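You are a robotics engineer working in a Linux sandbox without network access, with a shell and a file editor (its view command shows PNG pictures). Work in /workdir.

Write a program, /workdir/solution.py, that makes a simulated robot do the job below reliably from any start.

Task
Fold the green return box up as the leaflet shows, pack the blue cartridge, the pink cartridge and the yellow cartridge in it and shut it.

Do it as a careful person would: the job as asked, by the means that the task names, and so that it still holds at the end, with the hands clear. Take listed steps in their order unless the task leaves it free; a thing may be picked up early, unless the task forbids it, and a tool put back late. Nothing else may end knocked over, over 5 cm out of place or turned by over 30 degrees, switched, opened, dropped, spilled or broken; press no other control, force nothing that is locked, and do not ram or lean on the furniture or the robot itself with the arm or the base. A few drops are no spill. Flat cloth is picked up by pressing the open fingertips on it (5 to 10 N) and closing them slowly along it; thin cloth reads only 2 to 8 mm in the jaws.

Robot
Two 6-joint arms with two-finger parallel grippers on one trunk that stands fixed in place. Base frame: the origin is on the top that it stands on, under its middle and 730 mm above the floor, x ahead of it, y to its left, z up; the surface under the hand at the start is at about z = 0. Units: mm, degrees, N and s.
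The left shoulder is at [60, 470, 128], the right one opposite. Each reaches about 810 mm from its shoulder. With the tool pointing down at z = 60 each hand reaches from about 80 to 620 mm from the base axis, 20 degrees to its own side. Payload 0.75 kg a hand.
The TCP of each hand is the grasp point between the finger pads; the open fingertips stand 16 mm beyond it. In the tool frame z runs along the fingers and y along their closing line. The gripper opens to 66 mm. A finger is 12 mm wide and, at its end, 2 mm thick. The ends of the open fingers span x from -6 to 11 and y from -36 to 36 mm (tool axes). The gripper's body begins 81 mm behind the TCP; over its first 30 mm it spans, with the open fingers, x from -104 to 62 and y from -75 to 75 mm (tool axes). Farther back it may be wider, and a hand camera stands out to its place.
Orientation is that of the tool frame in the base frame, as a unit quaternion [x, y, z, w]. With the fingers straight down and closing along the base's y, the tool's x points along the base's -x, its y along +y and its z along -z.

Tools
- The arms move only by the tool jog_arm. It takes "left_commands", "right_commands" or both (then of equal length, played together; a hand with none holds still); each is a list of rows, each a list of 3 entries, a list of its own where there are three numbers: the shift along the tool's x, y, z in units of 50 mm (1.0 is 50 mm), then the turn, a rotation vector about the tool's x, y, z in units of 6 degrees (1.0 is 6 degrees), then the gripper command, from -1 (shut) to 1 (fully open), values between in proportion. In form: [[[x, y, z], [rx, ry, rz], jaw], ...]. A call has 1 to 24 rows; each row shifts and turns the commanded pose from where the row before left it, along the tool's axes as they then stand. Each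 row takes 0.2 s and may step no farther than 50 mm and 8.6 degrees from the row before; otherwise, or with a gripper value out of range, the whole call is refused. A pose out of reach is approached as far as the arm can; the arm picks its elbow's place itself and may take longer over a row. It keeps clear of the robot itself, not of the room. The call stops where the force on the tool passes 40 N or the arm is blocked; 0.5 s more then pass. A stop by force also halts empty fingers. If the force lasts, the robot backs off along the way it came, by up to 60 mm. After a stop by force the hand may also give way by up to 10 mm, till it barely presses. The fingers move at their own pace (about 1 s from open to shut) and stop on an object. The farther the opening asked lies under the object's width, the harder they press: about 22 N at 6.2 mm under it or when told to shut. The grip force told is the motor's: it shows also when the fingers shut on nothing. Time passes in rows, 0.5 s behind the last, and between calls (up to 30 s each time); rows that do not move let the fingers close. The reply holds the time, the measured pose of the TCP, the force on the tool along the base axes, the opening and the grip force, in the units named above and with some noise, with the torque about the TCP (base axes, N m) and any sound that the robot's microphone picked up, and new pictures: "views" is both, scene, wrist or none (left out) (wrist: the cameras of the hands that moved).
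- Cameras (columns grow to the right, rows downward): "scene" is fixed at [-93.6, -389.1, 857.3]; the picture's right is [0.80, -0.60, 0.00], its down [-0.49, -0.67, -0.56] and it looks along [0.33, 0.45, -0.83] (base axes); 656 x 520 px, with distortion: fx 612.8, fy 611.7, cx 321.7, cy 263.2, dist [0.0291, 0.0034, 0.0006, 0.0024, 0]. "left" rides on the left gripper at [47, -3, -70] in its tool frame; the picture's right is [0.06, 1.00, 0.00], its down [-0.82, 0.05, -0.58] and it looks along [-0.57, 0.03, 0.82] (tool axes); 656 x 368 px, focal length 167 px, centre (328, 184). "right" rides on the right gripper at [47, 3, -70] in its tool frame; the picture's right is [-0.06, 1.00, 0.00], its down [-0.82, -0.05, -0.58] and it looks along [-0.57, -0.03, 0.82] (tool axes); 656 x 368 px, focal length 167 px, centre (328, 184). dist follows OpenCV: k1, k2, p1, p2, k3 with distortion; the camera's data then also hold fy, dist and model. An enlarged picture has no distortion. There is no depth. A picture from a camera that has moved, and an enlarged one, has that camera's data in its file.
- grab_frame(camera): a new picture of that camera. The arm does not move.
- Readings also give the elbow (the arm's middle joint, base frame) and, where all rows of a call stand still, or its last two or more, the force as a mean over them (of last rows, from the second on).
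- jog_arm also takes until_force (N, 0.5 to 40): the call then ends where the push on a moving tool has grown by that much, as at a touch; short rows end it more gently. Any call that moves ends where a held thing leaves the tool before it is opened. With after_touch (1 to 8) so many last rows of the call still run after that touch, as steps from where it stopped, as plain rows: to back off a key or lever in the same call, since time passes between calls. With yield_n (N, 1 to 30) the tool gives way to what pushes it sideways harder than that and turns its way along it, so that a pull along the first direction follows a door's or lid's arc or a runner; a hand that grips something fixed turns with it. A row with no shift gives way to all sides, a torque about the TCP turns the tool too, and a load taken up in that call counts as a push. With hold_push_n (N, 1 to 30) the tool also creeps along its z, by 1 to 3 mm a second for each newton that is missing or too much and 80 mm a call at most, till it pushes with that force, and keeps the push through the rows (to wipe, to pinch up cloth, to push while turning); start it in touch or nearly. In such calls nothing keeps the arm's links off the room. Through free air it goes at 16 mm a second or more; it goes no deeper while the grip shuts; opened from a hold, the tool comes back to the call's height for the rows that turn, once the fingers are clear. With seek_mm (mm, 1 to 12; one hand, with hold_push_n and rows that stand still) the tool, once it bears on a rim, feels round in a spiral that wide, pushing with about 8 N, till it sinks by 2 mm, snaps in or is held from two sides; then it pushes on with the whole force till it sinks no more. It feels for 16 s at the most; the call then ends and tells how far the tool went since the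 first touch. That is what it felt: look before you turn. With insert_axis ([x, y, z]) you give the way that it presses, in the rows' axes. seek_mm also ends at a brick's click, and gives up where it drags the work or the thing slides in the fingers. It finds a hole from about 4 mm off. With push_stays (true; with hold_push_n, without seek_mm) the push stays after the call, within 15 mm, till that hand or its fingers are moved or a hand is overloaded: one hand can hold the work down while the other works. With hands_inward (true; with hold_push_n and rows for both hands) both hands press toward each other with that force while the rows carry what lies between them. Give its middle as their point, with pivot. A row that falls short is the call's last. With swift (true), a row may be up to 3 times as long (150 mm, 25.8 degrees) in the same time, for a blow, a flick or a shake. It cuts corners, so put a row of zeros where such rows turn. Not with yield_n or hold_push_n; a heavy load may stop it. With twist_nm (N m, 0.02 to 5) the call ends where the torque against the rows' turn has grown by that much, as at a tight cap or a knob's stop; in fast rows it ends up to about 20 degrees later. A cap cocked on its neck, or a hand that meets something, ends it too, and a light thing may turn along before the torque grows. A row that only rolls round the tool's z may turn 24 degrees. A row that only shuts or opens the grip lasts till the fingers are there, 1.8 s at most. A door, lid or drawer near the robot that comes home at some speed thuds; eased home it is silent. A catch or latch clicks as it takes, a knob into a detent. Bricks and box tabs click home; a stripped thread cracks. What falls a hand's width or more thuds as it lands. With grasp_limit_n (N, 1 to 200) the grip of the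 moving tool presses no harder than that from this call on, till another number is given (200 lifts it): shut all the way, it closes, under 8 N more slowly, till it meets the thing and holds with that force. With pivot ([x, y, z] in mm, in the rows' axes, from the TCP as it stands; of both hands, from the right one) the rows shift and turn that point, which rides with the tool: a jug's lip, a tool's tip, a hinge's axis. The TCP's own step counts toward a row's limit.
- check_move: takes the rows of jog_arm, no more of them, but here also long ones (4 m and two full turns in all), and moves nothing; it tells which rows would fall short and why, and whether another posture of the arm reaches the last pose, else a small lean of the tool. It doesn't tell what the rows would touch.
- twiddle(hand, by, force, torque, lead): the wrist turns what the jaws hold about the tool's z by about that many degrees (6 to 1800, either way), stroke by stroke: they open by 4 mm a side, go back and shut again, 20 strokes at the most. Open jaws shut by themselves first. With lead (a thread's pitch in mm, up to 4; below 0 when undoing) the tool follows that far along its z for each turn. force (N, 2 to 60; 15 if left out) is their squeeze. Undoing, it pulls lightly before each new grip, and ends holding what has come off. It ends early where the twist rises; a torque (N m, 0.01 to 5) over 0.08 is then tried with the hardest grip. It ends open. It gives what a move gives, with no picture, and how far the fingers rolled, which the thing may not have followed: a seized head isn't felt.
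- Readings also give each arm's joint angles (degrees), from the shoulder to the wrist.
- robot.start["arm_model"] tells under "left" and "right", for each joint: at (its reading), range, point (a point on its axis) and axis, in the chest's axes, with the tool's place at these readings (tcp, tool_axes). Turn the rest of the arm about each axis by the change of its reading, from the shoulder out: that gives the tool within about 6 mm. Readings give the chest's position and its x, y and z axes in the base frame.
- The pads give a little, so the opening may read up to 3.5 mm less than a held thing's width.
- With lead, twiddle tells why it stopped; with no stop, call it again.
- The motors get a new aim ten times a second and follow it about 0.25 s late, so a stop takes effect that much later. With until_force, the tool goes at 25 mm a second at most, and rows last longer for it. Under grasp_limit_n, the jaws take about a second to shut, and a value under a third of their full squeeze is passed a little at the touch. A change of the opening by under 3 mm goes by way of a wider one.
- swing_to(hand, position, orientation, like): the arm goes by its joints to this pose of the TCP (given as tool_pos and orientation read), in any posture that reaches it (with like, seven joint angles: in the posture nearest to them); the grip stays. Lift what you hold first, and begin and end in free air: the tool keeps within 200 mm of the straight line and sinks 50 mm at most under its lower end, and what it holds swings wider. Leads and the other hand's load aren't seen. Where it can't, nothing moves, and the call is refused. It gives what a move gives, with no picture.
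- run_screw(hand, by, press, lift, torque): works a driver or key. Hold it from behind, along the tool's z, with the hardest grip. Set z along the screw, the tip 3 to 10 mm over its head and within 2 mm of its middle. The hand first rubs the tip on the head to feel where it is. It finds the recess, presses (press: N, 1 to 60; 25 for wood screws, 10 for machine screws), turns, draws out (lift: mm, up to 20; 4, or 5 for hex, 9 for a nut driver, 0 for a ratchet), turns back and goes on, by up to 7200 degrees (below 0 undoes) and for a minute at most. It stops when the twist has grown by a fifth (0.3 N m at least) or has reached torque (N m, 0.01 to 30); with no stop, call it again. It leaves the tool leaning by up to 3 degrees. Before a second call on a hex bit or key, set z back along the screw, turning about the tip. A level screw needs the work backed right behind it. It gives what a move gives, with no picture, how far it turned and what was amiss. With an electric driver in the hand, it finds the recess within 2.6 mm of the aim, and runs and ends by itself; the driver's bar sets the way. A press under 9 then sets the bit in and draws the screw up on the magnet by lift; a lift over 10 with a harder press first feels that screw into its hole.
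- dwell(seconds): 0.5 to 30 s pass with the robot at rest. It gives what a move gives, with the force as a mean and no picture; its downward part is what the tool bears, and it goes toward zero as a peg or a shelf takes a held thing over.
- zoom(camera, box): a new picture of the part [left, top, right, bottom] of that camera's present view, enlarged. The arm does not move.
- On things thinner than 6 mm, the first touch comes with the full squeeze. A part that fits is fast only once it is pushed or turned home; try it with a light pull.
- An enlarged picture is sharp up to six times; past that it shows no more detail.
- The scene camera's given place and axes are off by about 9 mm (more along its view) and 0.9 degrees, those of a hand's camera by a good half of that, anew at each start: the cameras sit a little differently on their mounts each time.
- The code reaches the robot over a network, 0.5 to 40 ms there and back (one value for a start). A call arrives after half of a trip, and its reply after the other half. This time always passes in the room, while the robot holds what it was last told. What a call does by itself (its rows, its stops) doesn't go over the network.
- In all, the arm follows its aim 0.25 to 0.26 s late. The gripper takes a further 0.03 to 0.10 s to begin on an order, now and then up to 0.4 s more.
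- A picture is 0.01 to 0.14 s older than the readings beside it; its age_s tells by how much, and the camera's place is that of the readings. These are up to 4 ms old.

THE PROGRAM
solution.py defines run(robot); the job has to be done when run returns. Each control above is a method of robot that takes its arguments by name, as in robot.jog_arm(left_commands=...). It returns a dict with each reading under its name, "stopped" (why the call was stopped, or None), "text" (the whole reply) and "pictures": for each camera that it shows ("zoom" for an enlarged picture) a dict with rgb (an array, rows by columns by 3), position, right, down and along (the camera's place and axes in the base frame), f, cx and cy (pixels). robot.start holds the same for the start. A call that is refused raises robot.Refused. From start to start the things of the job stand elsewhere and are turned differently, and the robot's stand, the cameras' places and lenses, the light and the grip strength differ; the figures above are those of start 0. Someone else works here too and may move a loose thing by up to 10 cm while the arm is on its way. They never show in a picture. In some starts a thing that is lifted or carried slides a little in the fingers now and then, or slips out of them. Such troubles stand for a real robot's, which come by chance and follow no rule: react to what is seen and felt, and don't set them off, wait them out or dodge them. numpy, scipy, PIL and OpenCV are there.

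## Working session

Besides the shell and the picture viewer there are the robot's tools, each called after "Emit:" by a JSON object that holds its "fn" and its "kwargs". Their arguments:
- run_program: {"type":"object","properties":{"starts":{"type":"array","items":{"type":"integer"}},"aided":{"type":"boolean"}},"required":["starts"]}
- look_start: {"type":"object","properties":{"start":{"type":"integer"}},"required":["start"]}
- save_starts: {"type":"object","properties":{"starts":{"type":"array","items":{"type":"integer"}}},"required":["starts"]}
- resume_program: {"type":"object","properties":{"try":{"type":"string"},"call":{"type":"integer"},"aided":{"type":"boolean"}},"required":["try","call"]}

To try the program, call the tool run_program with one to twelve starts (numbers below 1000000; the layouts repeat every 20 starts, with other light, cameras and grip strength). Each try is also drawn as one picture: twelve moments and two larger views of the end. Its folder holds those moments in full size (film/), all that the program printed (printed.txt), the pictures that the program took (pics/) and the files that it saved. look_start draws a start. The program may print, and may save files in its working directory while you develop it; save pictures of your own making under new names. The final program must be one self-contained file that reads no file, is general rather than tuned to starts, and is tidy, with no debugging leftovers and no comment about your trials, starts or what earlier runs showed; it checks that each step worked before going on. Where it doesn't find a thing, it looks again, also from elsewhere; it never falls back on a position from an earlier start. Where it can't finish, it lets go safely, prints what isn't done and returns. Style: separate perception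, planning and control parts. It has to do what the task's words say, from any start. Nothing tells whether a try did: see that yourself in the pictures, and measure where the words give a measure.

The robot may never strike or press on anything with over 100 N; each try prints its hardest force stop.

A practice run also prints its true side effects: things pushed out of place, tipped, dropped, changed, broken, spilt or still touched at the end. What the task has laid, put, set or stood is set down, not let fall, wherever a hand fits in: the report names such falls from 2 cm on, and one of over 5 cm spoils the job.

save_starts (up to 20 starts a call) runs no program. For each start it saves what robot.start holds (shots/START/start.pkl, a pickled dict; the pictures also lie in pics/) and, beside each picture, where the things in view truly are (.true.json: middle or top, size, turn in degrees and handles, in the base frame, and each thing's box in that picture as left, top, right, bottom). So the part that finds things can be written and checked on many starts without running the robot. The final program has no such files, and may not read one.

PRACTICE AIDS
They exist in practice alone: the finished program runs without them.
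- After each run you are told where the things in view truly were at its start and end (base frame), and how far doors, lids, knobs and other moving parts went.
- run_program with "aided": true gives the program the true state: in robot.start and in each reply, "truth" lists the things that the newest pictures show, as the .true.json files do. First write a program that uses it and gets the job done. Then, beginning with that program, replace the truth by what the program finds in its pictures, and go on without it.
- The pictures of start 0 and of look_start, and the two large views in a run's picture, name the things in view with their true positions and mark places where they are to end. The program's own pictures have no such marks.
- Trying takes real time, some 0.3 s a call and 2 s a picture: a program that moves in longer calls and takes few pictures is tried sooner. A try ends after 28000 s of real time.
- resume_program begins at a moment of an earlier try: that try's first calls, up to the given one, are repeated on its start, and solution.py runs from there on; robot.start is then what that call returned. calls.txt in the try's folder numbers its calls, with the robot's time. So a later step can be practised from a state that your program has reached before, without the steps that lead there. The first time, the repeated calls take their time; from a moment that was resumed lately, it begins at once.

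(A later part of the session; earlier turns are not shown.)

```bash
cd /workdir; wc -l src/*; cat src/6skills.py
```

```text
   134 src/1geo.py
   271 src/2model.py
   456 src/3vision.py
   423 src/4plan.py
   200 src/5hands.py
   566 src/6skills.py
   166 src/7job.py
    74 src/chain.txt
  2290 total
class Skills:
    """Single things that the hands do, each with a look before it. Poses are given in the box's frame."""

    def __init__(self, robot):
        self.robot = robot
        self.room = Room()
        self.hands = Hands(robot)
        self.eyes = Eyes(robot, self.hands.arms, self.room)
        self.roles = {}
        self.wished = self.stage = None
        self.unsure = {}

    @property
    def box(self):
        return self.room.box

    # ---- getting about

    def go(self, arm, *poses, **how):
        self.hands.move({arm: [self.box.pose @ M for M in poses]}, **how)

    def travel(self, arm, goal, opening=None):
        """Through free air to these joint angles."""
        if goal is None:
            raise Trouble(f'the {arm.hand} arm cannot reach there')
        arm.opening = arm.opening if opening is None else opening
        obstacles = np.r_[self.room.everything(), self.hands.other(arm).spheres()]
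        self.hands.swing(arm, plan_route(arm, goal, max(arm.opening, arm.width), obstacles))

    def go_home(self, *arms):
        for arm in arms:
            if not arm.at_home():
                self.travel(arm, arm.home)

    def make_way(self, arm, poses, opening):
        """Send the other arm home if it idles near these poses (base frame)."""
        other = self.hands.other(arm)
        wanted = np.concatenate([hand_spheres(M, opening) for M in [between(arm.goal, poses[0], 0.5), *poses]])
        if not other.push.any() and gap(wanted, other.spheres()) < 25:
            self.go_home(other)

    def approach(self, stroke, holding=None, ready=False):
        """Bring the hand to the stroke's first pose and look at the box from there; the arm and its flip.
        The other hand is to make the stroke `holding`, or is `ready` for its own, or else makes way."""
        arm = self.roles[stroke.role]
        other = self.hands.other(arm)
        options = {flip: [self.box.pose @ M for M in stroke.poses(flip)] for flip in stroke.flips}
        others = other.spheres() if holding is None else \
            hand_spheres(self.box.pose @ holding.poses(holding.flips[0])[1], holding.opening)
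        flip = choose_grip(arm, options, stroke.opening, self.room, others)
        if not ready:
            self.make_way(arm, options[flip], stroke.opening)
        self.travel(arm, arm.chain.posture(options[flip][0]), stroke.opening)
        before = self.box.pose
        self.look()
        distance, angle = apart(before, self.box.pose)
        if distance > 25 or angle > 8:
            raise Trouble('the box has moved')
        self.go(arm, stroke.poses(flip)[0])
        return arm, flip

    # ---- looking

    def expect(self, name, angle, low, high):
        """Note where a crease should now stand, and between which angles the next look is to search for it."""
        self.room.box = self.box.folded({name: angle})
        self.unsure[name] = (low, high)

    def expect_lid(self, back, lid, flap):
        self.expect('back', back, 0, 95)
        self.expect('lid', lid, -15, 100)
        self.expect('flap', flap, 40, 100)

    def look(self):
        views = self.eyes.look([arm for arm in self.hands.arms if not arm.at_home()], self.unsure)
        self.unsure = {}
        return views

    def look_from(self, arm, target, view):
        """Point the hand's camera at a target (base frame); whether it can be done."""
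        M = viewpoint(arm, target, view, self.room.everything())
        if M is not None:
            self.make_way(arm, [M], 66)
            self.travel(arm, arm.chain.posture(M), 66)
        return M is not None

    def inspect(self, role, point):
        """Look at the box from above this point of it."""
        self.look_from(self.roles[role], apply(self.box.pose, point), (10, 0, 0, 330 if self.unsure else 230))
        return self.look()

    def search(self):
        """Views of the top from the scene's camera and then from all over it."""
        self.go_home(*self.hands.arms)
        yield self.eyes.view()
        for x, y in product((300, 120, 450), (0, -250, 250)):
            arm = min(self.hands.arms, key=lambda arm: abs(arm.chain.shoulder[1] - y))
            if self.look_from(arm, np.array([x, y, 0.0]), (15, 0, 0, 330)):
                yield self.eyes.view(arm)

    def calibrate(self, views, least):
        """Picture the flat blank from many sides, till each arm has `least` good pictures, to learn their errors."""
        self.go_home(*self.hands.arms)
        self.eyes.begin_batch()
        if not self.eyes.shoot():
            self.room.box = find_blank([self.eyes.view()]) or self.box
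        counts = []
        for arm in self.hands.arms:
            counts.append(sum(self.look_from(arm, apply(self.box.pose, (0, 20 + view[4], 0)), view) and
                              self.eyes.shoot(arm) for view in views))
            self.go_home(arm)
        self.eyes.shoot()
        if not self.eyes.end_batch() or min(counts) < least:
            raise Trouble('the pictures of the blank do not agree')

    # ---- placing the box

    def set_stage(self, wished, strokes):
        """Bring the box to where the strokes have room, as near the place wished as may be."""
        askew = wrap(yaw_of(self.box.pose) - yaw_of(wished))
        self.wished = wished
        self.stage = choose_stage(wished @ turn(UP, askew if abs(askew) < 6 else 0), strokes, self.roles, self.room)
        for _ in range(5):
            if not (self.tow if self.box['front'] > 80 else self.drag)(self.stage):
                return
        if np.any(np.greater(apart(self.box.pose, self.stage), (40, 10))):
            raise Trouble('the box does not follow the hands')

    def make_room(self, *strokes):
        """See to it that the box stands where the strokes can be made and that no cartridge is in their way."""
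        distance, angle = apart(self.box.pose, self.stage)
        if distance > 45 or angle > 10 or room_at(self.box.pose, strokes, self.roles, self.room) < 8:
            self.set_stage(self.wished, strokes)
        self.clear_away(np.concatenate([stroke_spheres(self.box.pose, stroke) for stroke in strokes]))

    def clear_way(self, places):
        self.clear_away(np.concatenate([self.box.moved(place).spheres() for place in places]))

    def tow(self, goal):
        """Take the box by its front wall toward the goal; whether that was needed."""
        places = slide_path(self.room, goal)
        if np.all(np.less(apart(self.box.pose, places[-1]), (10, 4))):
            return False
        self.clear_way(places)
        stroke = max((tow_stroke(role, places) for role in self.roles),
                     key=lambda stroke: room_at(self.box.pose, [stroke], self.roles, self.room, 12))
        arm, flip = self.approach(stroke)
        _, grip, *way, above = stroke.poses(flip)
        self.go(arm, grip, step=10, free=True)
        self.hands.settle(arm, 1.5)
        self.hands.grip(arm, 0)
        self.go(arm, *way, step=12, angle=3)
        self.hands.settle(arm, 2)
        self.hands.grip(arm, stroke.opening)
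        self.go(arm, above)
        self.room.box = self.box.moved(places[-1])
        self.look()
        return True

    def drag(self, goal):
        """Fingertips press on the card and take the box toward the goal; whether that was needed and could be done."""
        places, strokes = plan_drag(self.room, self.roles, goal)
        if not places:
            return False
        self.clear_way(places)
        arms = [self.hold(stroke, 11, ready=False) for stroke in strokes]
        ways = {arm: [shift(z=apply(arm.goal, TIP)[2] - CARD) @ places[0] @ M for M in stroke.poses(1)[2:]]
                for arm, stroke in zip(arms, strokes)}
        self.room.box = self.box.moved(places[-1])
        pulls = {arm: arm.push + 5 * unit(apply(way[-1], TIP) - apply(way[-2], TIP)) for arm, way in ways.items()}
        self.hands.move(ways, step=10, angle=3, push=pulls)
        log('drag', places[-1][:2, 3], yaw_of(places[-1]), *[arm.miss for arm in arms], truth_now())  # DEV
        for arm in arms:
            self.hands.move({arm: [shift(z=2) @ arm.actual]}, rows=3, push={arm: np.zeros(3)})
            self.hands.rise(arm, 100)
        self.look()
        return True

    # ---- cartridges

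    def find(self, colour):
        self.room.cartridges.pop(colour, None)
        for view in self.search():
            if self.eyes.find_cartridge(colour, [view], 7):
                return
        raise Trouble(f'the {colour} cartridge is not to be seen')

    def clear_away(self, zone):
        for colour in COLOURS:
            if colour in self.room.cartridges and not self.room.packed(colour) and \
                    gap(self.room.cartridges[colour].spheres(), zone) < 14:
                self.carry(colour, parking_places(self.room, colour, zone))

    def plan_carry(self, colour, places, tilt):
        """An arm, its grip, and its poses over and at the first of the places that it can serve."""
        lying, furniture = self.room.cartridges[colour].pose, self.room.furniture()

        def best(arm, options, opening):
            options = {key: poses for key, poses in options.items() if clearance(arm, poses, opening, furniture)[0] > 8}
            return choose_grip(arm, options, opening, self.room, self.hands.other(arm).spheres()) if options else None

        for pitches, role in product(((0,), (20, -20), (35, -35)), ('front', 'rear')):
            arm = self.roles[role]
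            key = best(arm, {key: setting_down(lying, grasping(*key)) for key in product((1, -1), pitches)}, 60)
            for place in places if key else ():
                ends = {way: setting_down(place @ turn(UP, 90 - 90 * way), grasping(*key), tilt * way) for way in (1, -1)}
                way = np.linalg.norm(place[:3, 3] - arm.chain.shoulder) < 720 and best(arm, ends, 45)
                if way:
                    return arm, grasping(*key), ends[way]
        raise Trouble(f'the {colour} cartridge is out of reach')

    def still_there(self, arm, colour, place, tolerance):
        """Whether the hand's camera sees the cartridge at this place, within so many mm and degrees."""
        if not self.eyes.find_cartridge(colour, [self.eyes.view(arm)], 4):
            del self.room.cartridges[colour]
            return False
        return max(apart(self.room.cartridges[colour].lying_like(place), place)) < tolerance

    def reach_for(self, arm, colour, grip):
        """Bring the open jaws round a cartridge, unless it turns out to lie elsewhere; whether that was done."""
        lying = self.room.cartridges[colour].pose
        self.travel(arm, arm.chain.posture(setting_down(lying, grip)[0]), 60)
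        if not self.still_there(arm, colour, lying, 22):
            return False
        cartridge = self.room.cartridges[colour]
        lying = cartridge.lying_like(lying)
        self.hands.move({arm: [lying @ grip @ shift(z=-back) for back in (85, 36)]}, step=12, free=True)
        self.hands.settle(arm, 1.5)
        if not self.still_there(arm, colour, lying, 8):
            self.hands.rise(arm, 80)
            return False
        self.room.cartridges[colour] = cartridge
        self.hands.move({arm: [lying @ grip]}, step=8)
        return True

    def carry(self, colour, places, tilt=0.0):
        """Pick a cartridge up and set it down at one of the places (base frame)."""
        for _ in range(4):
            if colour not in self.room.cartridges:
                self.find(colour)
            arm, grip, (above, down) = self.plan_carry(colour, places, tilt)
            self.make_way(arm, [*setting_down(self.room.cartridges[colour].pose, grip), above, down], 60)
            if self.reach_for(arm, colour, grip):
                break
        else:
            raise Trouble(f'the {colour} cartridge is not where it was seen')
        cartridge = self.room.cartridges[colour]
        self.hands.grip(arm, 0)
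        if abs(arm.width + 2 - cartridge.size[1]) > 6:
            raise Trouble(f'the {colour} cartridge is not in the jaws')
        arm.load = self.room.cartridges.pop(colour)
        self.hands.rise(arm, 45)
        self.travel(arm, arm.chain.posture(above))
        self.hands.settle(arm, 1.5)
        self.hands.move({arm: [down @ shift(z=-22)]}, step=10, free=True)
        self.hands.settle(arm)
        self.hands.move({arm: [down]}, step=4, push={arm: -3 * UP})
        if arm.width < cartridge.size[1] - 8:
            raise Trouble(f'the {colour} cartridge has slipped out')
        self.hands.grip(arm, cartridge.size[1] + 5)
        arm.load = None
        self.hands.move({arm: [down @ shift(z=-15), above]}, step=10, push={arm: np.zeros(3)})
        placed_at = down @ inverse(grip)
        self.room.cartridges[colour] = cartridge._replace(pose=planar(*placed_at[:2, 3], yaw_of(placed_at)))
        if not self.eyes.find_cartridge(colour, [self.eyes.view(arm)], 7):
            self.find(colour)

    # ---- creases

    def hold(self, stroke, force=20, ready=True):
        """Press the box down, as a rule while the other hand is `ready` to work on it; the arm."""
        arm, flip = self.approach(stroke, ready=ready)
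        bearing = stroke.poses(flip)[1]
        self.go(arm, shift(z=16) @ bearing, step=12, free=True)
        self.go(arm, shift(z=5) @ bearing, step=3, free=True)
        self.hands.settle(arm, 1.5)
        if not self.hands.press(arm, force):
            raise Trouble('the holding hand has missed the box')
        return arm

    def start_crease(self, name):
        for _ in range(4):
            if self.box[name] < 10:
                self.pry(name)
        if self.box[name] < 10:
            raise Trouble(f'the {name} has not come up')

    def pry(self, name):
        """Squeeze a flat panel between its crease and its edge, and so bend it up."""
        stroke = pry_stroke(name)
        self.make_room(stroke)
        arm, flip = self.approach(stroke)

        def jaws(height, angle):
            return prying(name, flip, pry_spot(name) + UP * height, angle, stroke.opening)

        self.go(arm, jaws(22, -6), step=12, free=True)
        self.go(arm, jaws(arm.ground + 11, -6), step=3, free=True)
        self.hands.settle(arm)
        self.go(arm, jaws(arm.ground - 1 + stroke.opening * sind(6), -6), step=2, rows=3, push={arm: -7 * UP})
        self.hands.press(arm, 8, 6)
        table = arm.tip_heights()[::flip][1]
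        self.go(arm, jaws(table + 2.8, 0), rows=4, push={arm: -23 * UP})
        card, angle = arm.tip_heights()[::flip][0], 0.0
        for _ in range(4):
            slit = arm.tip_heights()[::flip][1] - table - 0.3
            if abs(slit) < 0.25:
                break
            angle -= 0.9 * np.degrees(slit / stroke.opening)
            self.go(arm, jaws(card, angle), rows=2)
        self.expect(name, 0, 0, 30)
        self.hands.grip(arm, PANELS[name].width - 6)
        width = arm.width
        spot = apply(inverse(self.box.pose) @ arm.goal, (2.5, -flip * width / 2, 16))
        self.go(arm, *(prying(name, flip, spot, a, width) for a in np.linspace(angle, 40, 14)))
        caught = arm.squeeze > 2
        log('pry', name, flip, 'table', table, 'card', card, 'angle', angle, 'width', width, arm.width, arm.squeeze)  # DEV
        self.hands.wait(3)
        self.hands.grip(arm, min(66, stroke.opening + 4))
        self.hands.move({arm: [shift(z=3) @ arm.goal]}, rows=2, push={arm: np.zeros(3)})
        self.go(arm, prying(name, flip, spot + 70 * UP, 10, width))
        arm.ground = (arm.ground + min(table, card - 2.5)) / 2
        self.expect(name, 18 if caught else 0, 0, 30)
        self.look()

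    def fold(self, name, aim):
        """Push a panel over to this angle and keep it there till the crease has set."""
        first = min(self.box[name], 90) if self.box[name] > 30 else 17
        stroke, holding = fold_stroke(name, first), fold_holder(name)
        self.make_room(stroke, holding)
        arm, flip = self.approach(stroke, holding)
        holder = self.hold(holding)

        def finger(angle, out=0, up=0):
            return folding(name, flip, first, angle, out, up)

        self.go(arm, finger(first, 13, 10), free=True)
        self.go(arm, finger(first, 13), step=4, free=True)
        self.hands.settle(arm)
        trim = arm.trim
        self.expect(name, 0.56 * aim + 4, 0, 120)
        self.go(arm, finger(first, 4), *map(finger, np.linspace(first, aim, int((aim - first) / 6) + 2)))
        self.hands.settle(arm)
        log('fold', name, aim, arm.miss, truth_now())  # DEV
        self.hands.wait(8)
        arm.trim = trim
        self.go(arm, *map(finger, np.linspace(aim, aim / 2, 8)[1:]), finger(aim / 2, 8), finger(aim / 2, 8, 60))
        for ear in carried_by(name)[1:]:
            self.expect(ear, -28, *EAR_BENT_BACK)
        self.look()
        self.hands.rise(holder, 100)

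    def turn_ear(self, name, aim):
        """Pinch an ear, roll it in to this angle and keep it there till the crease has set."""
        side = PANELS[name].parent
        stroke, holding = ear_stroke(name, min(self.box[side], 88), self.box[name]), ear_holder(name)
        self.make_room(stroke, holding)
        if self.box[name] < 0:
            self.expect(name, self.box[name], *EAR_BENT_BACK)
        arm, flip = self.approach(stroke, holding)
        holder = self.hold(holding)

        def pinch(angle, height=44):
            return ear_pinch(name, flip, min(self.box[side], 88), angle, height)

        first = self.box[name]
        self.go(arm, pinch(first, 75), pinch(first), step=10, free=True)
        self.hands.settle(arm)
        self.hands.grip(arm, 0, limit=8)
        angle = first
        if arm.width > 1:
            angle = 92
            self.expect(name, first, -45, 110)
            self.go(arm, *map(pinch, np.linspace(first, aim, 24)[1:]), angle=8)
            log('ear', name, aim, arm.width, arm.miss, truth_now())  # DEV
            if arm.width > 1:
                self.expect(name, 0.4 * aim + 28, 66, 110)
            self.hands.wait(7)
            self.go(arm, *map(pinch, np.linspace(aim, angle, 9)[1:]), angle=8)
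        else:
            log('ear missed', name, first, truth_now())  # DEV
            self.expect(name, -28, -48, 110)
        self.hands.grip(arm, 22)
        self.go(arm, pinch(angle, 115))
        self.look()
        self.hands.rise(holder, 100)

    def brake(self, arm, flip):
        """Scoop the inner wall up, pinch it over its crease, and bend the wall's top."""
        inner = self.box['inner']
        entry, into = brake_entry(inner), forward(45)[0]
        self.go(arm, scooping(flip, entry + (0, -25, 8), 45, 40), free=True)
        self.go(arm, scooping(flip, entry - 18 * Y, 45, 40), step=4, free=True)
        self.hands.settle(arm)
        self.go(arm, scooping(flip, entry, 45, 40), *(scooping(flip, front_edge(wall, inner + 12) - 12 * into, 45, 40)
                                                      for wall in np.linspace(0, 24, 5)), step=6)
        self.go(arm, scooping(flip, on_front(27, WALL + 0.3, 1.5), 45, 40), step=6)
        arm.opening = 0
        self.go(arm, scooping(flip, on_front(27, WALL + 0.3, 1.5), 45, 3), rows=5)
        self.hands.grip(arm, 0)
        self.expect('front', 14, 0, 40)
        self.expect('top', 56, 0, 80)
        self.expect('inner', 15, 15, 15)
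        self.go(arm, *(braking(flip, *stop) for stop in steps([(27, 45), (18, 60), (12, 80), (8, 100), (8, 112)], 4)))
        log('brake', arm.width, arm.miss, truth_now())  # DEV
        self.hands.wait(8)
        self.go(arm, *(braking(flip, *stop) for stop in steps([(8, 112), (15, 90)], 4)))
        self.hands.grip(arm, 24)
        self.go(arm, shift(z=80) @ braking(flip, 15, 90))
        self.look()

    def cup(self, arm, flip, pin):
        """Raise the front wall, turn the inner wall over the ears and squeeze the two together."""
        arm.opening = 44
        self.go(arm, *CUP.poses(flip)[:2], free=True)
        self.go(arm, scooping(flip, (0, -160, 14), 56, 44), step=4, free=True)
        self.hands.settle(arm)
        for name, angle, low, high in (('front', 86, 0, 100), ('top', 76, 20, 100), ('inner', 103, 0, 120)):
            self.expect(name, angle, low, high)
        for point, tilt, arm.opening in (((0, -135, 14), 56, 44), ((0, -112, 17), 56, 44), (on_front(40, 50, 1.5), 56, 44),
                                         (on_front(60, 48, 1.5), 46, 48), (on_front(75, 46, 1.5), 36, 52),
                                         (on_front(92, 44, 1.5), 22, 55)):
            self.go(arm, scooping(flip, point, tilt, arm.opening), step=4, angle=3)
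        log('raised', arm.miss, truth_now())  # DEV
        M, arm.opening = cupping(flip, 105, 35, 42)
        self.go(arm, M, step=4, rows=3)
        self.hands.rise(pin, 40)
        self.hands.move({pin: [shift(*self.box.pose[:3, :3] @ (0, 70, 60)) @ pin.goal]})
        for angle, height in ((120, 30), (135, 26), (150, 22), (160, 19)):
            M, arm.opening = cupping(flip, angle, height)
            self.go(arm, M, step=4, rows=3)
        log('cupped', arm.width, arm.miss, truth_now())  # DEV
        self.go(arm, scooping(flip, (0, -63, 8), 0, 28), step=3)
        self.squeeze(arm, flip)
        self.unsure = {}

    def squeeze(self, arm, flip):
        """Squeeze the inner wall against the front wall, and draw it down till its tabs stand in their slots."""
        trim = arm.trim
        self.hands.settle(arm)
        arm.opening = 0
        self.go(arm, scooping(flip, (0, -63, 10), 0, 14), rows=4)
        self.hands.grip(arm, 0)
        log('squeezed', arm.width, arm.miss, truth_now())  # DEV
        for opening in (30, 42, 42, 50):
            if arm.width < 13:
                break
            self.hands.wait(8)
            log(' waited', arm.width, arm.miss, truth_now())  # DEV
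            self.go(arm, *(scooping(flip, (0, -63, 10), tilt, 20) for tilt in (-10, 8, -10, 0)), angle=3)
            log(' rocked', arm.width, arm.miss, truth_now())  # DEV
            if arm.width > 13:
                self.hands.grip(arm, opening)
                self.hands.wait(3)
                log(' opened', arm.width, arm.miss, truth_now())  # DEV
                self.hands.grip(arm, 0)
                log(' again', arm.width, arm.miss, truth_now())  # DEV
        arm.trim, thickness = trim, arm.width
        if thickness < 13:
            self.go(arm, scooping(flip, (0, -63, 8), 0, 8), rows=4, push={arm: -12 * UP})
            log(' drawn', arm.width, arm.miss, truth_now())  # DEV
            self.hands.grip(arm, 14)
            log(' loosed', arm.width, arm.miss, truth_now())  # DEV
            self.go(arm, scooping(flip, (0, -65, 14), 0, 14), rows=3, push={arm: np.zeros(3)})
        self.hands.grip(arm, 28 if thickness < 13 else 60)
        self.hands.rise(arm, 110)
        if thickness > 13:
            raise Trouble('the inner wall has not gone down')

    def lock(self, x):
        """Press on the front wall's top, so that the tabs snap into the floor."""
        arm, flip = self.approach(LOCK)
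        self.go(arm, shift(x, 0, 11) @ LOCK.poses(flip)[1], step=8, free=True)
        self.hands.settle(arm)
        for force in (12, 20, 28):
            self.hands.press(arm, force)
        log('lock', arm.tip_heights(), self.hands.clicks, truth_now())  # DEV
        self.hands.rise(arm, 110)

    def lift_lid(self):
        """Lift the lid by its flap, so that it stays clear of the top."""
        stroke = lift_stroke(self.box['flap'])
        self.make_room(stroke, RIM_PIN)
        arm, flip = self.approach(stroke, RIM_PIN)
        holder, flap = self.hold(RIM_PIN, 15), self.box['flap']
        self.go(arm, flap_pinch(flip, flap, 0), step=8, free=True)
        self.hands.settle(arm)
        self.hands.grip(arm, 0, limit=12)
        self.expect('back', 20, 0, 45)
        self.go(arm, *(flap_pinch(flip, flap, back) for back in np.linspace(0, 52, 5)[1:]), step=6)
        snap(self)  # DEV
        log('lifted', arm.width, arm.miss, truth_now())  # DEV
        self.hands.wait(4)
        self.go(arm, *(flap_pinch(flip, flap, back) for back in np.linspace(52, 31, 4)[1:]))
        self.hands.grip(arm, 26)
        self.go(arm, flap_pinch(flip, flap, 31, 90))
        self.expect('lid', -2, -15, 15)
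        self.expect('flap', flap - 3, flap - 20, flap + 20)
        self.look()
        self.hands.rise(holder, 120)

    def push_lid(self, lid):
        """From behind, push the back wall upright and the lid to this angle; the arm, its flip, and the holder."""
        now = self.box['back'], self.box['lid']
        self.make_room(push_stroke(*now), RIM_PIN)
        arm, flip = self.approach(push_stroke(*now), RIM_PIN)
        holder = self.hold(RIM_PIN, 15)
        self.go(arm, lid_pushing(flip, *now, 34, -4), step=8)
        stops = [stop for stop in ((25, 2), (40, 8), (60, 15), (90, 18)) if sum(now) + 5 < sum(stop) < 90 + lid]
        self.expect_lid(45, 5, self.box['flap'])
        for k, stop in enumerate([now, *steps([now, *stops, (90, lid)], 5)]):
            self.go(arm, lid_pushing(flip, *stop), step=8)
            if k % 2 == 0: self.eyes.picture(around=self.box.outline()); self.eyes.picture(holder); log(' push', np.array(stop), arm.miss, holder.miss, forces(), truth_now())  # DEV
        log('pushed', arm.miss, truth_now())  # DEV
        return arm, flip, holder

    def tuck(self, arm, flip, guide):
        """Lower the lid while the guiding fingertip leads the flap in behind the front wall."""
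        way = np.sign((inverse(self.box.pose) @ guide.goal)[1, 1])
        self.hands.move({guide: [shift(z=2) @ guide.goal]}, rows=2, push={guide: np.zeros(3)})
        self.hands.move({guide: [guide.goal @ shift(z=-60)]})
        self.go(arm, lid_pushing(flip, 90, 56), step=4, push={arm: -4 * UP})
        log('lowered', arm.miss, forces(), truth_now())  # DEV
        if arm.miss[2] < -9:
            raise Trouble('the lid does not come down')
        flap = min(self.box['flap'], 68)
        self.go(guide, tucking(way, 54, flap, 25, 16), tucking(way, 54, flap, 8, 16))
        self.go(guide, *(tucking(way, 54, angle, 0, below) for angle, below in
                         np.linspace((flap, 16), (tucked_flap(54), 9), 6)), step=6)
        log('swept', guide.miss, arm.miss, forces(), truth_now())  # DEV
        for lids in np.linspace(56, 77, 7)[1:].reshape(3, 2):
            self.hands.move({guide: [self.box.pose @ tucking(way, lid, tucked_flap(lid)) for lid in lids],
                             arm: [self.box.pose @ lid_pushing(flip, 90, lid) for lid in lids]}, step=6)
            log('tuck', lids, guide.miss, arm.miss, forces(), truth_now())  # DEV
            if arm.miss[2] < -9: snap(self)  # DEV
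        if arm.miss[2] < -11:
            self.go(arm, lid_pushing(flip, 90, 56), lid_pushing(flip, 90, 40), step=8)
            raise Trouble('the flap has not gone in')
        self.expect_lid(88, 92, 86)
        self.hands.move({guide: [shift(*self.box.pose[:3, :3] @ way) @ guide.goal for way in ((0, -25, 8), (0, -60, 30))]})
        self.go(arm, *(lid_pushing(flip, 90, lid) for lid in np.linspace(77, 90, 8)), step=8)
        self.hands.press(arm, 8, 8)
        log('shut', arm.tip_heights(), truth_now())  # DEV
        self.hands.wait(8)
        self.hands.rise(arm, 190)

    # ---- after a mishap

    def let_go(self):
        """Set down what is held, open the jaws and draw back."""
        for arm in self.hands.arms:
            if arm.at_home():
                continue
            with suppress(Trouble):
                if arm.load and arm.width > 8:
                    self.hands.move({arm: [shift(z=min(0, 12 - apply(arm.actual, TIP)[2])) @ arm.actual]}, step=5)
            opening, arm.load = arm.width + 10 if arm.load else 14 + 2.5 * arm.width, None
            with suppress(Trouble):
                self.hands.grip(arm, min(66, opening))
                self.hands.move({arm: [shift(z=3) @ arm.actual]}, rows=2, push={arm: np.zeros(3)})
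                self.hands.move({arm: [shift(z=10) @ arm.goal @ shift(z=-back) for back in (10, 60)]}, step=10)
        for arm in self.hands.arms * 2:
            with suppress(Trouble):
                self.go_home(arm)
```

```bash
cd /workdir; cat src/4plan.py; cat ed.py
```

```text
# ---------------------------------------------------------------- planning

# A stroke is what one hand ('front' or 'rear', the lid's side) is about to do: its opening, and its main poses in
# the box's frame, the first of them in free air, as a function of which way round (+1, -1) the gripper is held.
Stroke = namedtuple('Stroke', 'role opening poses flips', defaults=[(1, -1)])
FRONT_HINGE, BACK_HINGE = PANELS['front'].hinge, PANELS['back'].hinge
WALL, LID, RIM = PANELS['front'].width, PANELS['lid'].width, 61.0
# The angles between which an ear stands once its side wall has been creased: the flat card beside it bends it back.
EAR_BENT_BACK = (-48, -12)


def prying(name, flip, spot, angle, opening):
    """The jaws span a flat panel, with the inner fingertip on `spot` and the outer one raised by `angle`."""
    out = PANELS[name].out
    return tool(spot, out * sind(angle) - UP * cosd(angle), flip * out, (2.5, -flip * opening / 2, 16))


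def pry_spot(name):
    return PANELS[name].hinge * (1, 1, 0) - 3 * PANELS[name].out


def pry_stroke(name):
    opening = min(66, PANELS[name].width + 8.5)
    return Stroke('front' if name == 'inner' else 'rear', opening, lambda flip: [
        prying(name, flip, pry_spot(name) + UP * z, angle, opening) for z, angle in ((70, 0), (8, -6), (3, 40))])


def hold_stroke(role, x, y):
    """Two fingertips hold the card down."""
    side = 1 if role == 'front' else -1
    return Stroke(role, 50, lambda flip: [tool((x, y, z), lean(0, 35 * side), -side * X, (11, 0, 16))
                                          for z in (100, CARD)], (1,))


def pin_stroke(role, y, height, tilt):
    """The shut fingers hold the card down, leaning out of the other hand's way."""
    return Stroke(role, 0, lambda flip: [tool((0, y, z), lean(0, tilt), flip * Y)
                                         for z in (max(120, height + 60), height)])


def fold_grip(name):
    """How far the hand leans outward while it folds this panel, and its opening."""
    return (10, 66) if name in SIDES else (15, 30) if name in WINGS else (25, 30)


def folding(name, flip, first, angle, out=0.0, up=0.0):
    """The outer finger bears on a panel that stood at `first` degrees and has been brought to `angle`."""
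    panel, (tilt, opening) = PANELS[name], fold_grip(name)
    bite = min(13, panel.width * sind(first) - 2)
    radial, normal = panel.out * cosd(angle) + UP * sind(angle), UP * cosd(angle) - panel.out * sind(angle)
    if angle < 90 - tilt:
        point, spot = radial * (panel.width - 2) - 1.5 * normal, (2.5, (opening / 2 + 1) * flip, 16 - bite)
    else:
        point, spot = radial * (panel.width - 2 - bite) - 2 * normal, (2.5, opening / 2 * flip, 16)
    return tool(panel.hinge + point + panel.out * out + UP * up, -UP * cosd(tilt) - panel.out * sind(tilt),
                flip * panel.out, spot)


def fold_stroke(name, first=17.0):
    return Stroke('rear', fold_grip(name)[1], lambda flip: [
        folding(name, flip, first, first, 13, 75), folding(name, flip, first, first, 13), folding(name, flip, first, 140)])


def fold_holder(name):
    x = -20 * PANELS[name].out[0]
    return hold_stroke('front', x, -48 if name in SIDES else 128)


def ear_pinch(name, flip, side_angle, angle, height=44.0):
    """The fingers reach over an ear's upper edge."""
    ear, out = PANELS[name], PANELS[PANELS[name].parent].out
    upward, inward = out * cosd(side_angle) + UP * sind(side_angle), UP * cosd(side_angle) - out * sind(side_angle)
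    radial, across = (ear.out * cosd(a) + inward * sind(a) for a in (angle, np.clip(angle, 3, 157)))
    return tool(ear.hinge + upward * height + 40 * radial, -upward, flip * np.cross(across, upward))


def ear_stroke(name, side_angle=88.0, first=-28.0):
    return Stroke('rear' if 'back' in name else 'front', 44, lambda flip: [
        ear_pinch(name, flip, side_angle, first, 100),
        *(ear_pinch(name, flip, side_angle, angle) for angle in np.linspace(first, 165, 5))])


def ear_holder(name):
    return hold_stroke('front', 0, -110) if 'back' in name else hold_stroke('rear', 0, 120)


def forward(angle):
    """The direction of a panel of the front wall that stands at this angle, and its inner face's normal."""
    return np.array([0, -cosd(angle), sind(angle)]), np.array([0, sind(angle), cosd(angle)])


def on_front(angle, radius, outside=0.0):
    radial, normal = forward(angle)
    return FRONT_HINGE + radial * radius - normal * outside


def front_edge(wall, inner):
    """The free edge of the inner wall."""
    return on_front(wall, WALL) + PANELS['top'].width * forward(wall + inner / 4)[0] + \
        PANELS['inner'].width * forward(wall + inner)[0] - 1.5 * forward(wall + inner)[1]


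def scooping(flip, point, tilt, opening):
    """The fingers come from the front, leaning by `tilt`, with the lower (outer) fingertip on `point`."""
    return tool(point, lean(0, tilt), flip * Y, (2.5, -flip * opening / 2, 16))


def braking(flip, wall, angle):
    """The fingers pinch the inner wall's crease and point back along `angle`."""
    radial, normal = forward(angle)
    return tool(on_front(wall, WALL + 0.3), -radial, flip * normal)


def brake_entry(inner):
    radial, normal = forward(45)
    return np.maximum(front_edge(0, inner) - 10 * radial - 4 * normal, (0, -np.inf, 5))


def brake_stroke(inner=19.0):
    return Stroke('front', 40, lambda flip: [
        scooping(flip, brake_entry(inner) + (0, -25, 70), 45, 40), scooping(flip, brake_entry(inner) - 25 * Y, 45, 40),
        braking(flip, 20, 60), braking(flip, 8, 112)])


def cupping(flip, angle, height, radius=45.0):
    """One fingertip backs the upright front wall while the other turns the inner wall over; also the opening."""
    outer = np.array([0, -63, height])
    span = np.array([0, -55 + radius * sind(angle) - 1.5 * cosd(angle), RIM + radius * cosd(angle) + 1.5 * sind(angle)]) \
        - outer
    opening = min(66, np.linalg.norm(span))
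    return tool(outer, np.cross(span, X), flip * span, (2.5, -flip * opening / 2, 16)), opening


CUP = Stroke('front', 44, lambda flip: [
    scooping(flip, (0, -175, 110), 30, 44), scooping(flip, (0, -175, 30), 56, 44), scooping(flip, (0, -150, 14), 56, 44),
    cupping(flip, 105, 35, 42)[0], scooping(flip, (0, -63, 8), 0, 28)])
SQUEEZE = Stroke('front', 28, lambda flip: [scooping(flip, (0, -71, z), 0, 28) for z in (110, 10)])
LOCK = Stroke('front', 0, lambda flip: [tool((0, -56, z), -UP, flip * X) for z in (110, RIM)])
FLOOR_PIN = pin_stroke('rear', 38, CARD, -40)
RIM_PIN = pin_stroke('front', -51, RIM, 55)


def backward(angle):
    """The direction of a panel of the lid's chain that stands at this angle, and its outer face's normal."""
    return np.array([0, cosd(angle), sind(angle)]), np.array([0, sind(angle), -cosd(angle)])


def on_lid(back, lid, radius=LID):
    return BACK_HINGE + WALL * backward(back)[0] + radius * backward(back + lid)[0]


def flap_pinch(flip, flap, back, radius=32.0):
    """The fingers reach over the flap's edge while the lid is lifted by it."""
    radial, normal = backward(min(114, 0.9 * back + flap))
    return tool(on_lid(back, 0.15 * back) + radial * radius, -radial, flip * normal)


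def lift_stroke(flap=67.0):
    return Stroke('rear', 26, lambda flip: [flap_pinch(flip, flap, 0, 90), flap_pinch(flip, flap, 0),
                                            flap_pinch(flip, flap, 52)])


def lid_pushing(flip, back, lid, out=0.0, up=0.0):
    """The shut fingers push the lid from behind: with their flank on its end while it is low, then with their tips."""
    slope = back + lid
    along, normal = lean(0, -np.interp(slope, (120, 180), (48, 30))), backward(slope)[1]
    if slope < 62:
        return tool(on_lid(back, lid) + 1.5 * normal + (0, out, up), along, flip * Y, (2.5, 7 * flip, 1))
    return tool(on_lid(back, lid, 75) + 2 * normal + (0, out, up), along, flip * Y)


def push_stroke(back=20.0, lid=-2.0):
    return Stroke('rear', 0, lambda flip: [lid_pushing(flip, back, lid, 36, 60), lid_pushing(flip, back, lid, 34, -4),
                                           lid_pushing(flip, 90, 18), lid_pushing(flip, 90, 90)])


def tucked_flap(lid):
    """The flap's angle at which its edge hangs inside the front wall, steeply enough to slide off a finger."""
    edge = np.interp(lid, (56, 72), (-30, -43))
    return 180 - lid - np.degrees(np.arcsin((on_lid(90, lid)[1] - edge) / PANELS['flap'].width))


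def tucking(flip, lid, flap, out=0.0, below=9.0):
    """A fingertip leads the flap's edge, staying above the front wall."""
    _, y, z = on_lid(90, lid) + PANELS['flap'].width * backward(90 + lid + flap)[0]
    height = max(RIM + 1.5, z - below)
    return tool((0, y - 2 - out + 0.35 * max(0, z - height) - 0.4 * max(0, lid - 69), height), lean(0, 45), flip * Y)


STROKES = {
    'sides': [make(name) for name in SIDES for make in (pry_stroke, fold_stroke, fold_holder)],
    'ears': [make(name) for name in EARS for make in (ear_stroke, ear_holder)],
    'roll': [pry_stroke('inner'), FLOOR_PIN, brake_stroke(), CUP, LOCK],
    'lid': [make(name) for name in ('flap', *WINGS) for make in (pry_stroke, fold_stroke, fold_holder)] +
           [RIM_PIN, lift_stroke(), push_stroke()],
}


def stroke_spheres(place, stroke):
    return np.concatenate([hand_spheres(place @ M, stroke.opening) for flip in stroke.flips for M in stroke.poses(flip)])


def clearance(arm, poses, opening, obstacles):
    """How clear of the obstacles the arm keeps at these poses (very negative if out of reach), and its joints."""
    path = arm.chain.along(poses, margin=6)
    if path is None:
        return -1000.0, None
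    return gap(np.concatenate([arm.chain.spheres(q, opening) for q in path]), obstacles), path


def choose_grip(arm, options, opening, room, others):
    """Of the options (key: poses), the key whose poses are in reach and best clear of the room and the other arm."""
    def merit(key):
        clear, path = clearance(arm, options[key], opening, room.furniture())
        if path is None:
            return clear
        hands = np.array([hand_spheres(M, opening) for M in options[key]])
        cameras = hands[:, :len(CAMERAS)].reshape(-1, 4)
        return min(clear, 20) + 0.5 * min(gap(cameras, room.box.spheres()), 10) + \
            0.7 * min(gap(hands.reshape(-1, 4), others), 15) - 1.2 * np.abs(np.array(path)[:, 5]).max()

    merits = {key: merit(key) for key in options}
    best = max(merits, key=merits.get)
    if merits[best] < -500:
        raise Trouble(f'the {arm.hand} arm cannot reach there')
    return best


def room_at(place, strokes, roles, room, enough=20.0):
    """The least clearance that the box and the strokes have with the box at this place, `enough` at most."""
    furniture = room.furniture()
    least = min(enough, gap(room.box.moved(place).spheres(), np.r_[room.sheet(), room.MAST]) + 8)
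    for stroke in strokes:
        best = -1000.0
        for flip in stroke.flips:
            if best < least:
                poses = [place @ M for M in stroke.poses(flip)]
                best = max(best, clearance(roles[stroke.role], poses, stroke.opening, furniture)[0])
        least = min(least, best)
        if least < -30:
            break
    return least


def choose_stage(wished, strokes, roles, room):
    """The place for the box, as near the one wished as may be, that gives the strokes room."""
    offsets = sorted(product(range(-90, 46, 15), range(-120, 121, 30), (0, -12, 12)),
                     key=lambda offset: np.linalg.norm(np.multiply(offset, (1, 0.6, 3))))
    best = (-np.inf, wished)
    for x, y, yaw in offsets:
        place = shift(x, y) @ wished @ turn(UP, yaw)
        cost = 0.04 * np.linalg.norm((x, 0.6 * y, 3 * yaw))
        if 20 - cost <= best[0]:
            break
        best = max(best, (room_at(place, strokes, roles, room) - cost, place), key=lambda option: option[0])
    return best[1]


def slide_path(room, goal):
    """Places that take the box toward the goal without pushing it against the leaflet."""
    sheet = room.sheet()
    needed = min(8, gap(room.box.spheres(), sheet) - 1)

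    def path(back):
        via = shift(-back) @ room.box.pose
        count = int(max(apart(via, goal)[0] / 20, apart(via, goal)[1] / 5)) + 2
        places = [room.box.pose] + [between(via, goal, s) for s in np.linspace(0, 1, count)]
        clear = [gap(room.box.moved(place).spheres(), sheet) >= needed for place in places] + [False]
        return places[:clear.index(False)]

    return min((path(back) for back in (0, 20, 40, 60)), key=lambda places: round(sum(apart(places[-1], goal))))


def poking(arm, point):
    """The shut fingers stand on a point (base frame), leaning the more the farther it lies from the shoulder."""
    out = (point - arm.chain.shoulder) * (1, 1, 0)
    tilt = np.interp(np.linalg.norm(out), (450, 720), (0, 35))
    return tool(point, unit(out) * sind(tilt) - UP * cosd(tilt), np.cross(UP, out))


def drag_stroke(role, arm, y, places):
    """A fingertip on the box's middle line takes the box through these places."""
    poses = [inverse(places[0]) @ poking(arm, apply(place, (0, y, CARD))) for place in places]
    return Stroke(role, 0, lambda flip: [shift(z=95) @ poses[0], *poses], (1,))


def plan_drag(room, roles, goal):
    """The places through which the box is dragged next, and the strokes that do it; none if there is no way.
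    One fingertip can only shift the box; it takes both hands to turn it."""
    furniture, box = room.furniture(), room.box

    def track(role, y, places):
        """The arm's spheres at the places, as far as it gets."""
        arm, found = roles[role], []
        for place in places:
            M = poking(arm, apply(place, (0, y, CARD)))
            clear, path = clearance(arm, [M, shift(z=95) @ M], 0, furniture)
            card = box.moved(place).spheres()
            near = np.linalg.norm((M[:3, 3] - arm.chain.shoulder)[:2]) < 200
            if near or clear < 10 or gap(hand_spheres(M, 0), card[card[:, 2] > 12]) < 0:
                break
            found.append(arm.chain.spheres(path[0], 0))
        return found

    line = np.array([(0, y) for y in (0, 90, -90, 175, -150)], float)
    spots = line[placed(box.frames(), BLANK.panel_at(line), line)[:, 2] < 4, 1]
    options = []
    if apart(box.pose, goal)[1] > 5:
        places = slide_path(room, goal)
        tracks = {(role, y): track(role, y, places) for role in roles for y in spots}
        for front, rear in product(spots, spots):
            clear = [gap(*both) > 15 for both in zip(tracks['front', front], tracks['rear', rear])] + [False]
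            if rear - front > 170 and clear.index(False) > 2:
                options.append((clear.index(False) / len(places) + 0.5 + 1e-4 * (rear - front),
                                places[:clear.index(False)], {'front': front, 'rear': rear}))
    if apart(box.pose, goal)[0] > 12:
        places = slide_path(room, planar(*goal[:2, 3], yaw_of(box.pose)))
        for role, y in product(roles, spots):
            count = len(track(role, y, places))
            if count > 2:
                far = np.linalg.norm(apply(box.pose, (0, y, 0)) - roles[role].chain.shoulder)
                options.append((0.9 * count / len(places) - 1e-5 * (far + 2 * abs(y)), places[:count], {role: y}))
    _, places, contacts = max(options, key=lambda option: option[0], default=(0, [], {}))
    return places, [drag_stroke(role, roles[role], y, places) for role, y in contacts.items()]


def tow_stroke(role, places):
    """The jaws reach over the finished front wall and take the box through these places."""
    def poses(flip):
        way = [inverse(places[0]) @ place @ tool((0, -58, 38), -UP, flip * Y) for place in places]
        return [shift(z=70) @ way[0], *way, shift(z=70) @ way[-1]]
    return Stroke(role, 32, poses)


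def choose_home(chain, eye):
    """The joint angles at which an arm is out of the way and does not hide the work from a camera at `eye`."""
    sights = np.array([unit(spot - eye) for spot in product(range(80, 380, 40), range(-200, 330, 50), [10])])

    def hides(q):
        parts = chain.spheres(q, 66)
        return (np.linalg.norm(np.cross(sights[:, None], parts[:, :3] - eye), axis=2) < parts[:, 3] + 8).any(1).mean()

    near, far = (chain.posture(tool((x, y * np.sign(chain.shoulder[1]), 230), -UP, Y))
                 for x, y in ((265, 410), (190, 600)))
    return far if hides(far) < hides(near) - 0.2 else near


def plan_route(arm, goal, opening, obstacles):
    """Joint angles by which the arm gets to the joint angles `goal` through free air."""
    chain, start = arm.chain, arm.q + arm.offsets

    def room_for(q):
        parts = chain.spheres(q, opening)
        if arm.load:
            parts = np.r_[parts, spheres(apply(chain.forward(q), [(-18, 0, 10), (22, 0, 10)]), 22)]
        return min(gap(parts, obstacles), (parts[:, 2] - parts[:, 3]).min() + 5)

    def detours(q):
        M = chain.forward(q)
        targets = [shift(z=50) @ M, shift(z=120) @ M, M @ shift(z=-70), shift(z=100) @ M @ shift(z=-70),
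                   tool((*M[:2, 3], 260), -UP, M[:3, 1])]
        return [[]] + [path for path in (chain.along([target], q) for target in targets) if path]

    def length(route):
        return np.abs(np.diff(route, axis=0)[:, :5]).sum()

    def least_room(route):
        return min(room_for(q) for a, b in zip(route, route[1:])
                   for q in np.linspace(a, b, int(np.abs((b - a) / (1, 1, 1, 2, 2, 3)).max() / 0.03) + 2))

    needed = min(18, room_for(start) - 2, room_for(goal) - 2)
    routes = sorted(([start, *first, *last, goal] for first, last in product(detours(start), detours(goal))), key=length)
    routes += [[start, *first, arm.home, *last, goal] for first, last in product(detours(start)[:3], detours(goal)[:3])]
    best = (-np.inf, None)
    for route in routes:
        best = max(best, (least_room(route), route), key=lambda option: option[0])
        if best[0] >= needed:
            break
    if best[0] < min(needed, 4) - 4:
        raise Trouble(f'the {arm.hand} arm finds no free way')
    return best[1][1:]


VIEWS = [(10, 0, 0, 270, 0), (25, 0, 90, 280, 60), (25, 0, -90, 280, -60), (15, 25, 45, 240, -80), (15, -25, -45, 240, 80),
         (40, 0, 0, 300, 0), (35, 25, -130, 260, 40), (35, -25, 130, 260, -40), (0, 0, -60, 200, -110)]


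def viewpoint(arm, target, view, obstacles):
    """A pose from which the hand's camera sees the target, or None. A view gives the tool's lean outward and
    sideways, its roll and the camera's distance."""
    outward, sideways, roll, distance = view[:4]
    radial = unit((target - arm.chain.shoulder) * (1, 1, 0))
    side = np.cross(UP, radial)
    for more in (0, 12, -12, 24, -24, 36):
        along = np.tan(np.radians(min(outward + more, 60))) * radial + np.tan(np.radians(sideways)) * side - UP
        M = tool(target, along, side * cosd(roll) + radial * sind(roll), (47 - 0.16 * distance, 0, distance - 70))
        if clearance(arm, [M], 66, obstacles)[0] > 35:
            return M
    return None


def grasping(flip, pitch):
    """The jaws span a cartridge's width, leaning along it by `pitch`."""
    return tool((0, 0, 6.5), lean(pitch, 0), flip * Y)


def setting_down(place, grip, tilt=0.0):
    """The hand's poses over and at the place, where the cartridge stands on one edge if it is tilted."""
    low = shift(z=20 * abs(sind(tilt))) @ turn(place[:3, 0], tilt, place[:3, 3]) @ place @ grip
    return [low @ shift(z=-85), low]


def parking_places(room, colour, kept_free):
    """Where a cartridge is out of the way: first the places beside the strip in which the box is worked on."""
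    cartridge, obstacles = room.cartridges[colour], np.r_[room.furniture(), room.box.spheres(), kept_free]
    options = [cartridge._replace(pose=planar(x, y, yaw)) for x, y, yaw in
               product(range(35, 500, 35), range(-455, 400, 35), (0, 90))]
    options = [option.pose for option in options if gap(option.spheres(), room.sheet()) > 40 and
               gap(option.spheres(), room.loose(but=colour)) > 24 and gap(option.spheres(), obstacles) > 22]
    return sorted(options, key=lambda place: apart(place, cartridge.pose)[0] + 600 * (place[0, 3] < 400) +
                  600 * (50 < place[0, 3] < 370))


import glob,sys
def R(a,b,n=1):
    fs=[f for f in sorted(glob.glob('/workdir/src/[1-7]*.py')) if a in open(f).read()]
    c=sum(open(f).read().count(a) for f in fs)
    if c!=n: print('!! count',c,'for',a[:70]);return
    for f in fs: s=open(f).read();open(f,'w').write(s.replace(a,b))
def B(start,end,new):
    fs=[f for f in sorted(glob.glob('/workdir/src/[1-7]*.py')) if start in open(f).read()]
    if len(fs)!=1: print('!! files',len(fs),start);return
    s=open(fs[0]).read();i=s.index(start);j=s.index(end,i+1) if end else len(s);open(fs[0],'w').write(s[:i]+new+s[j:])
```

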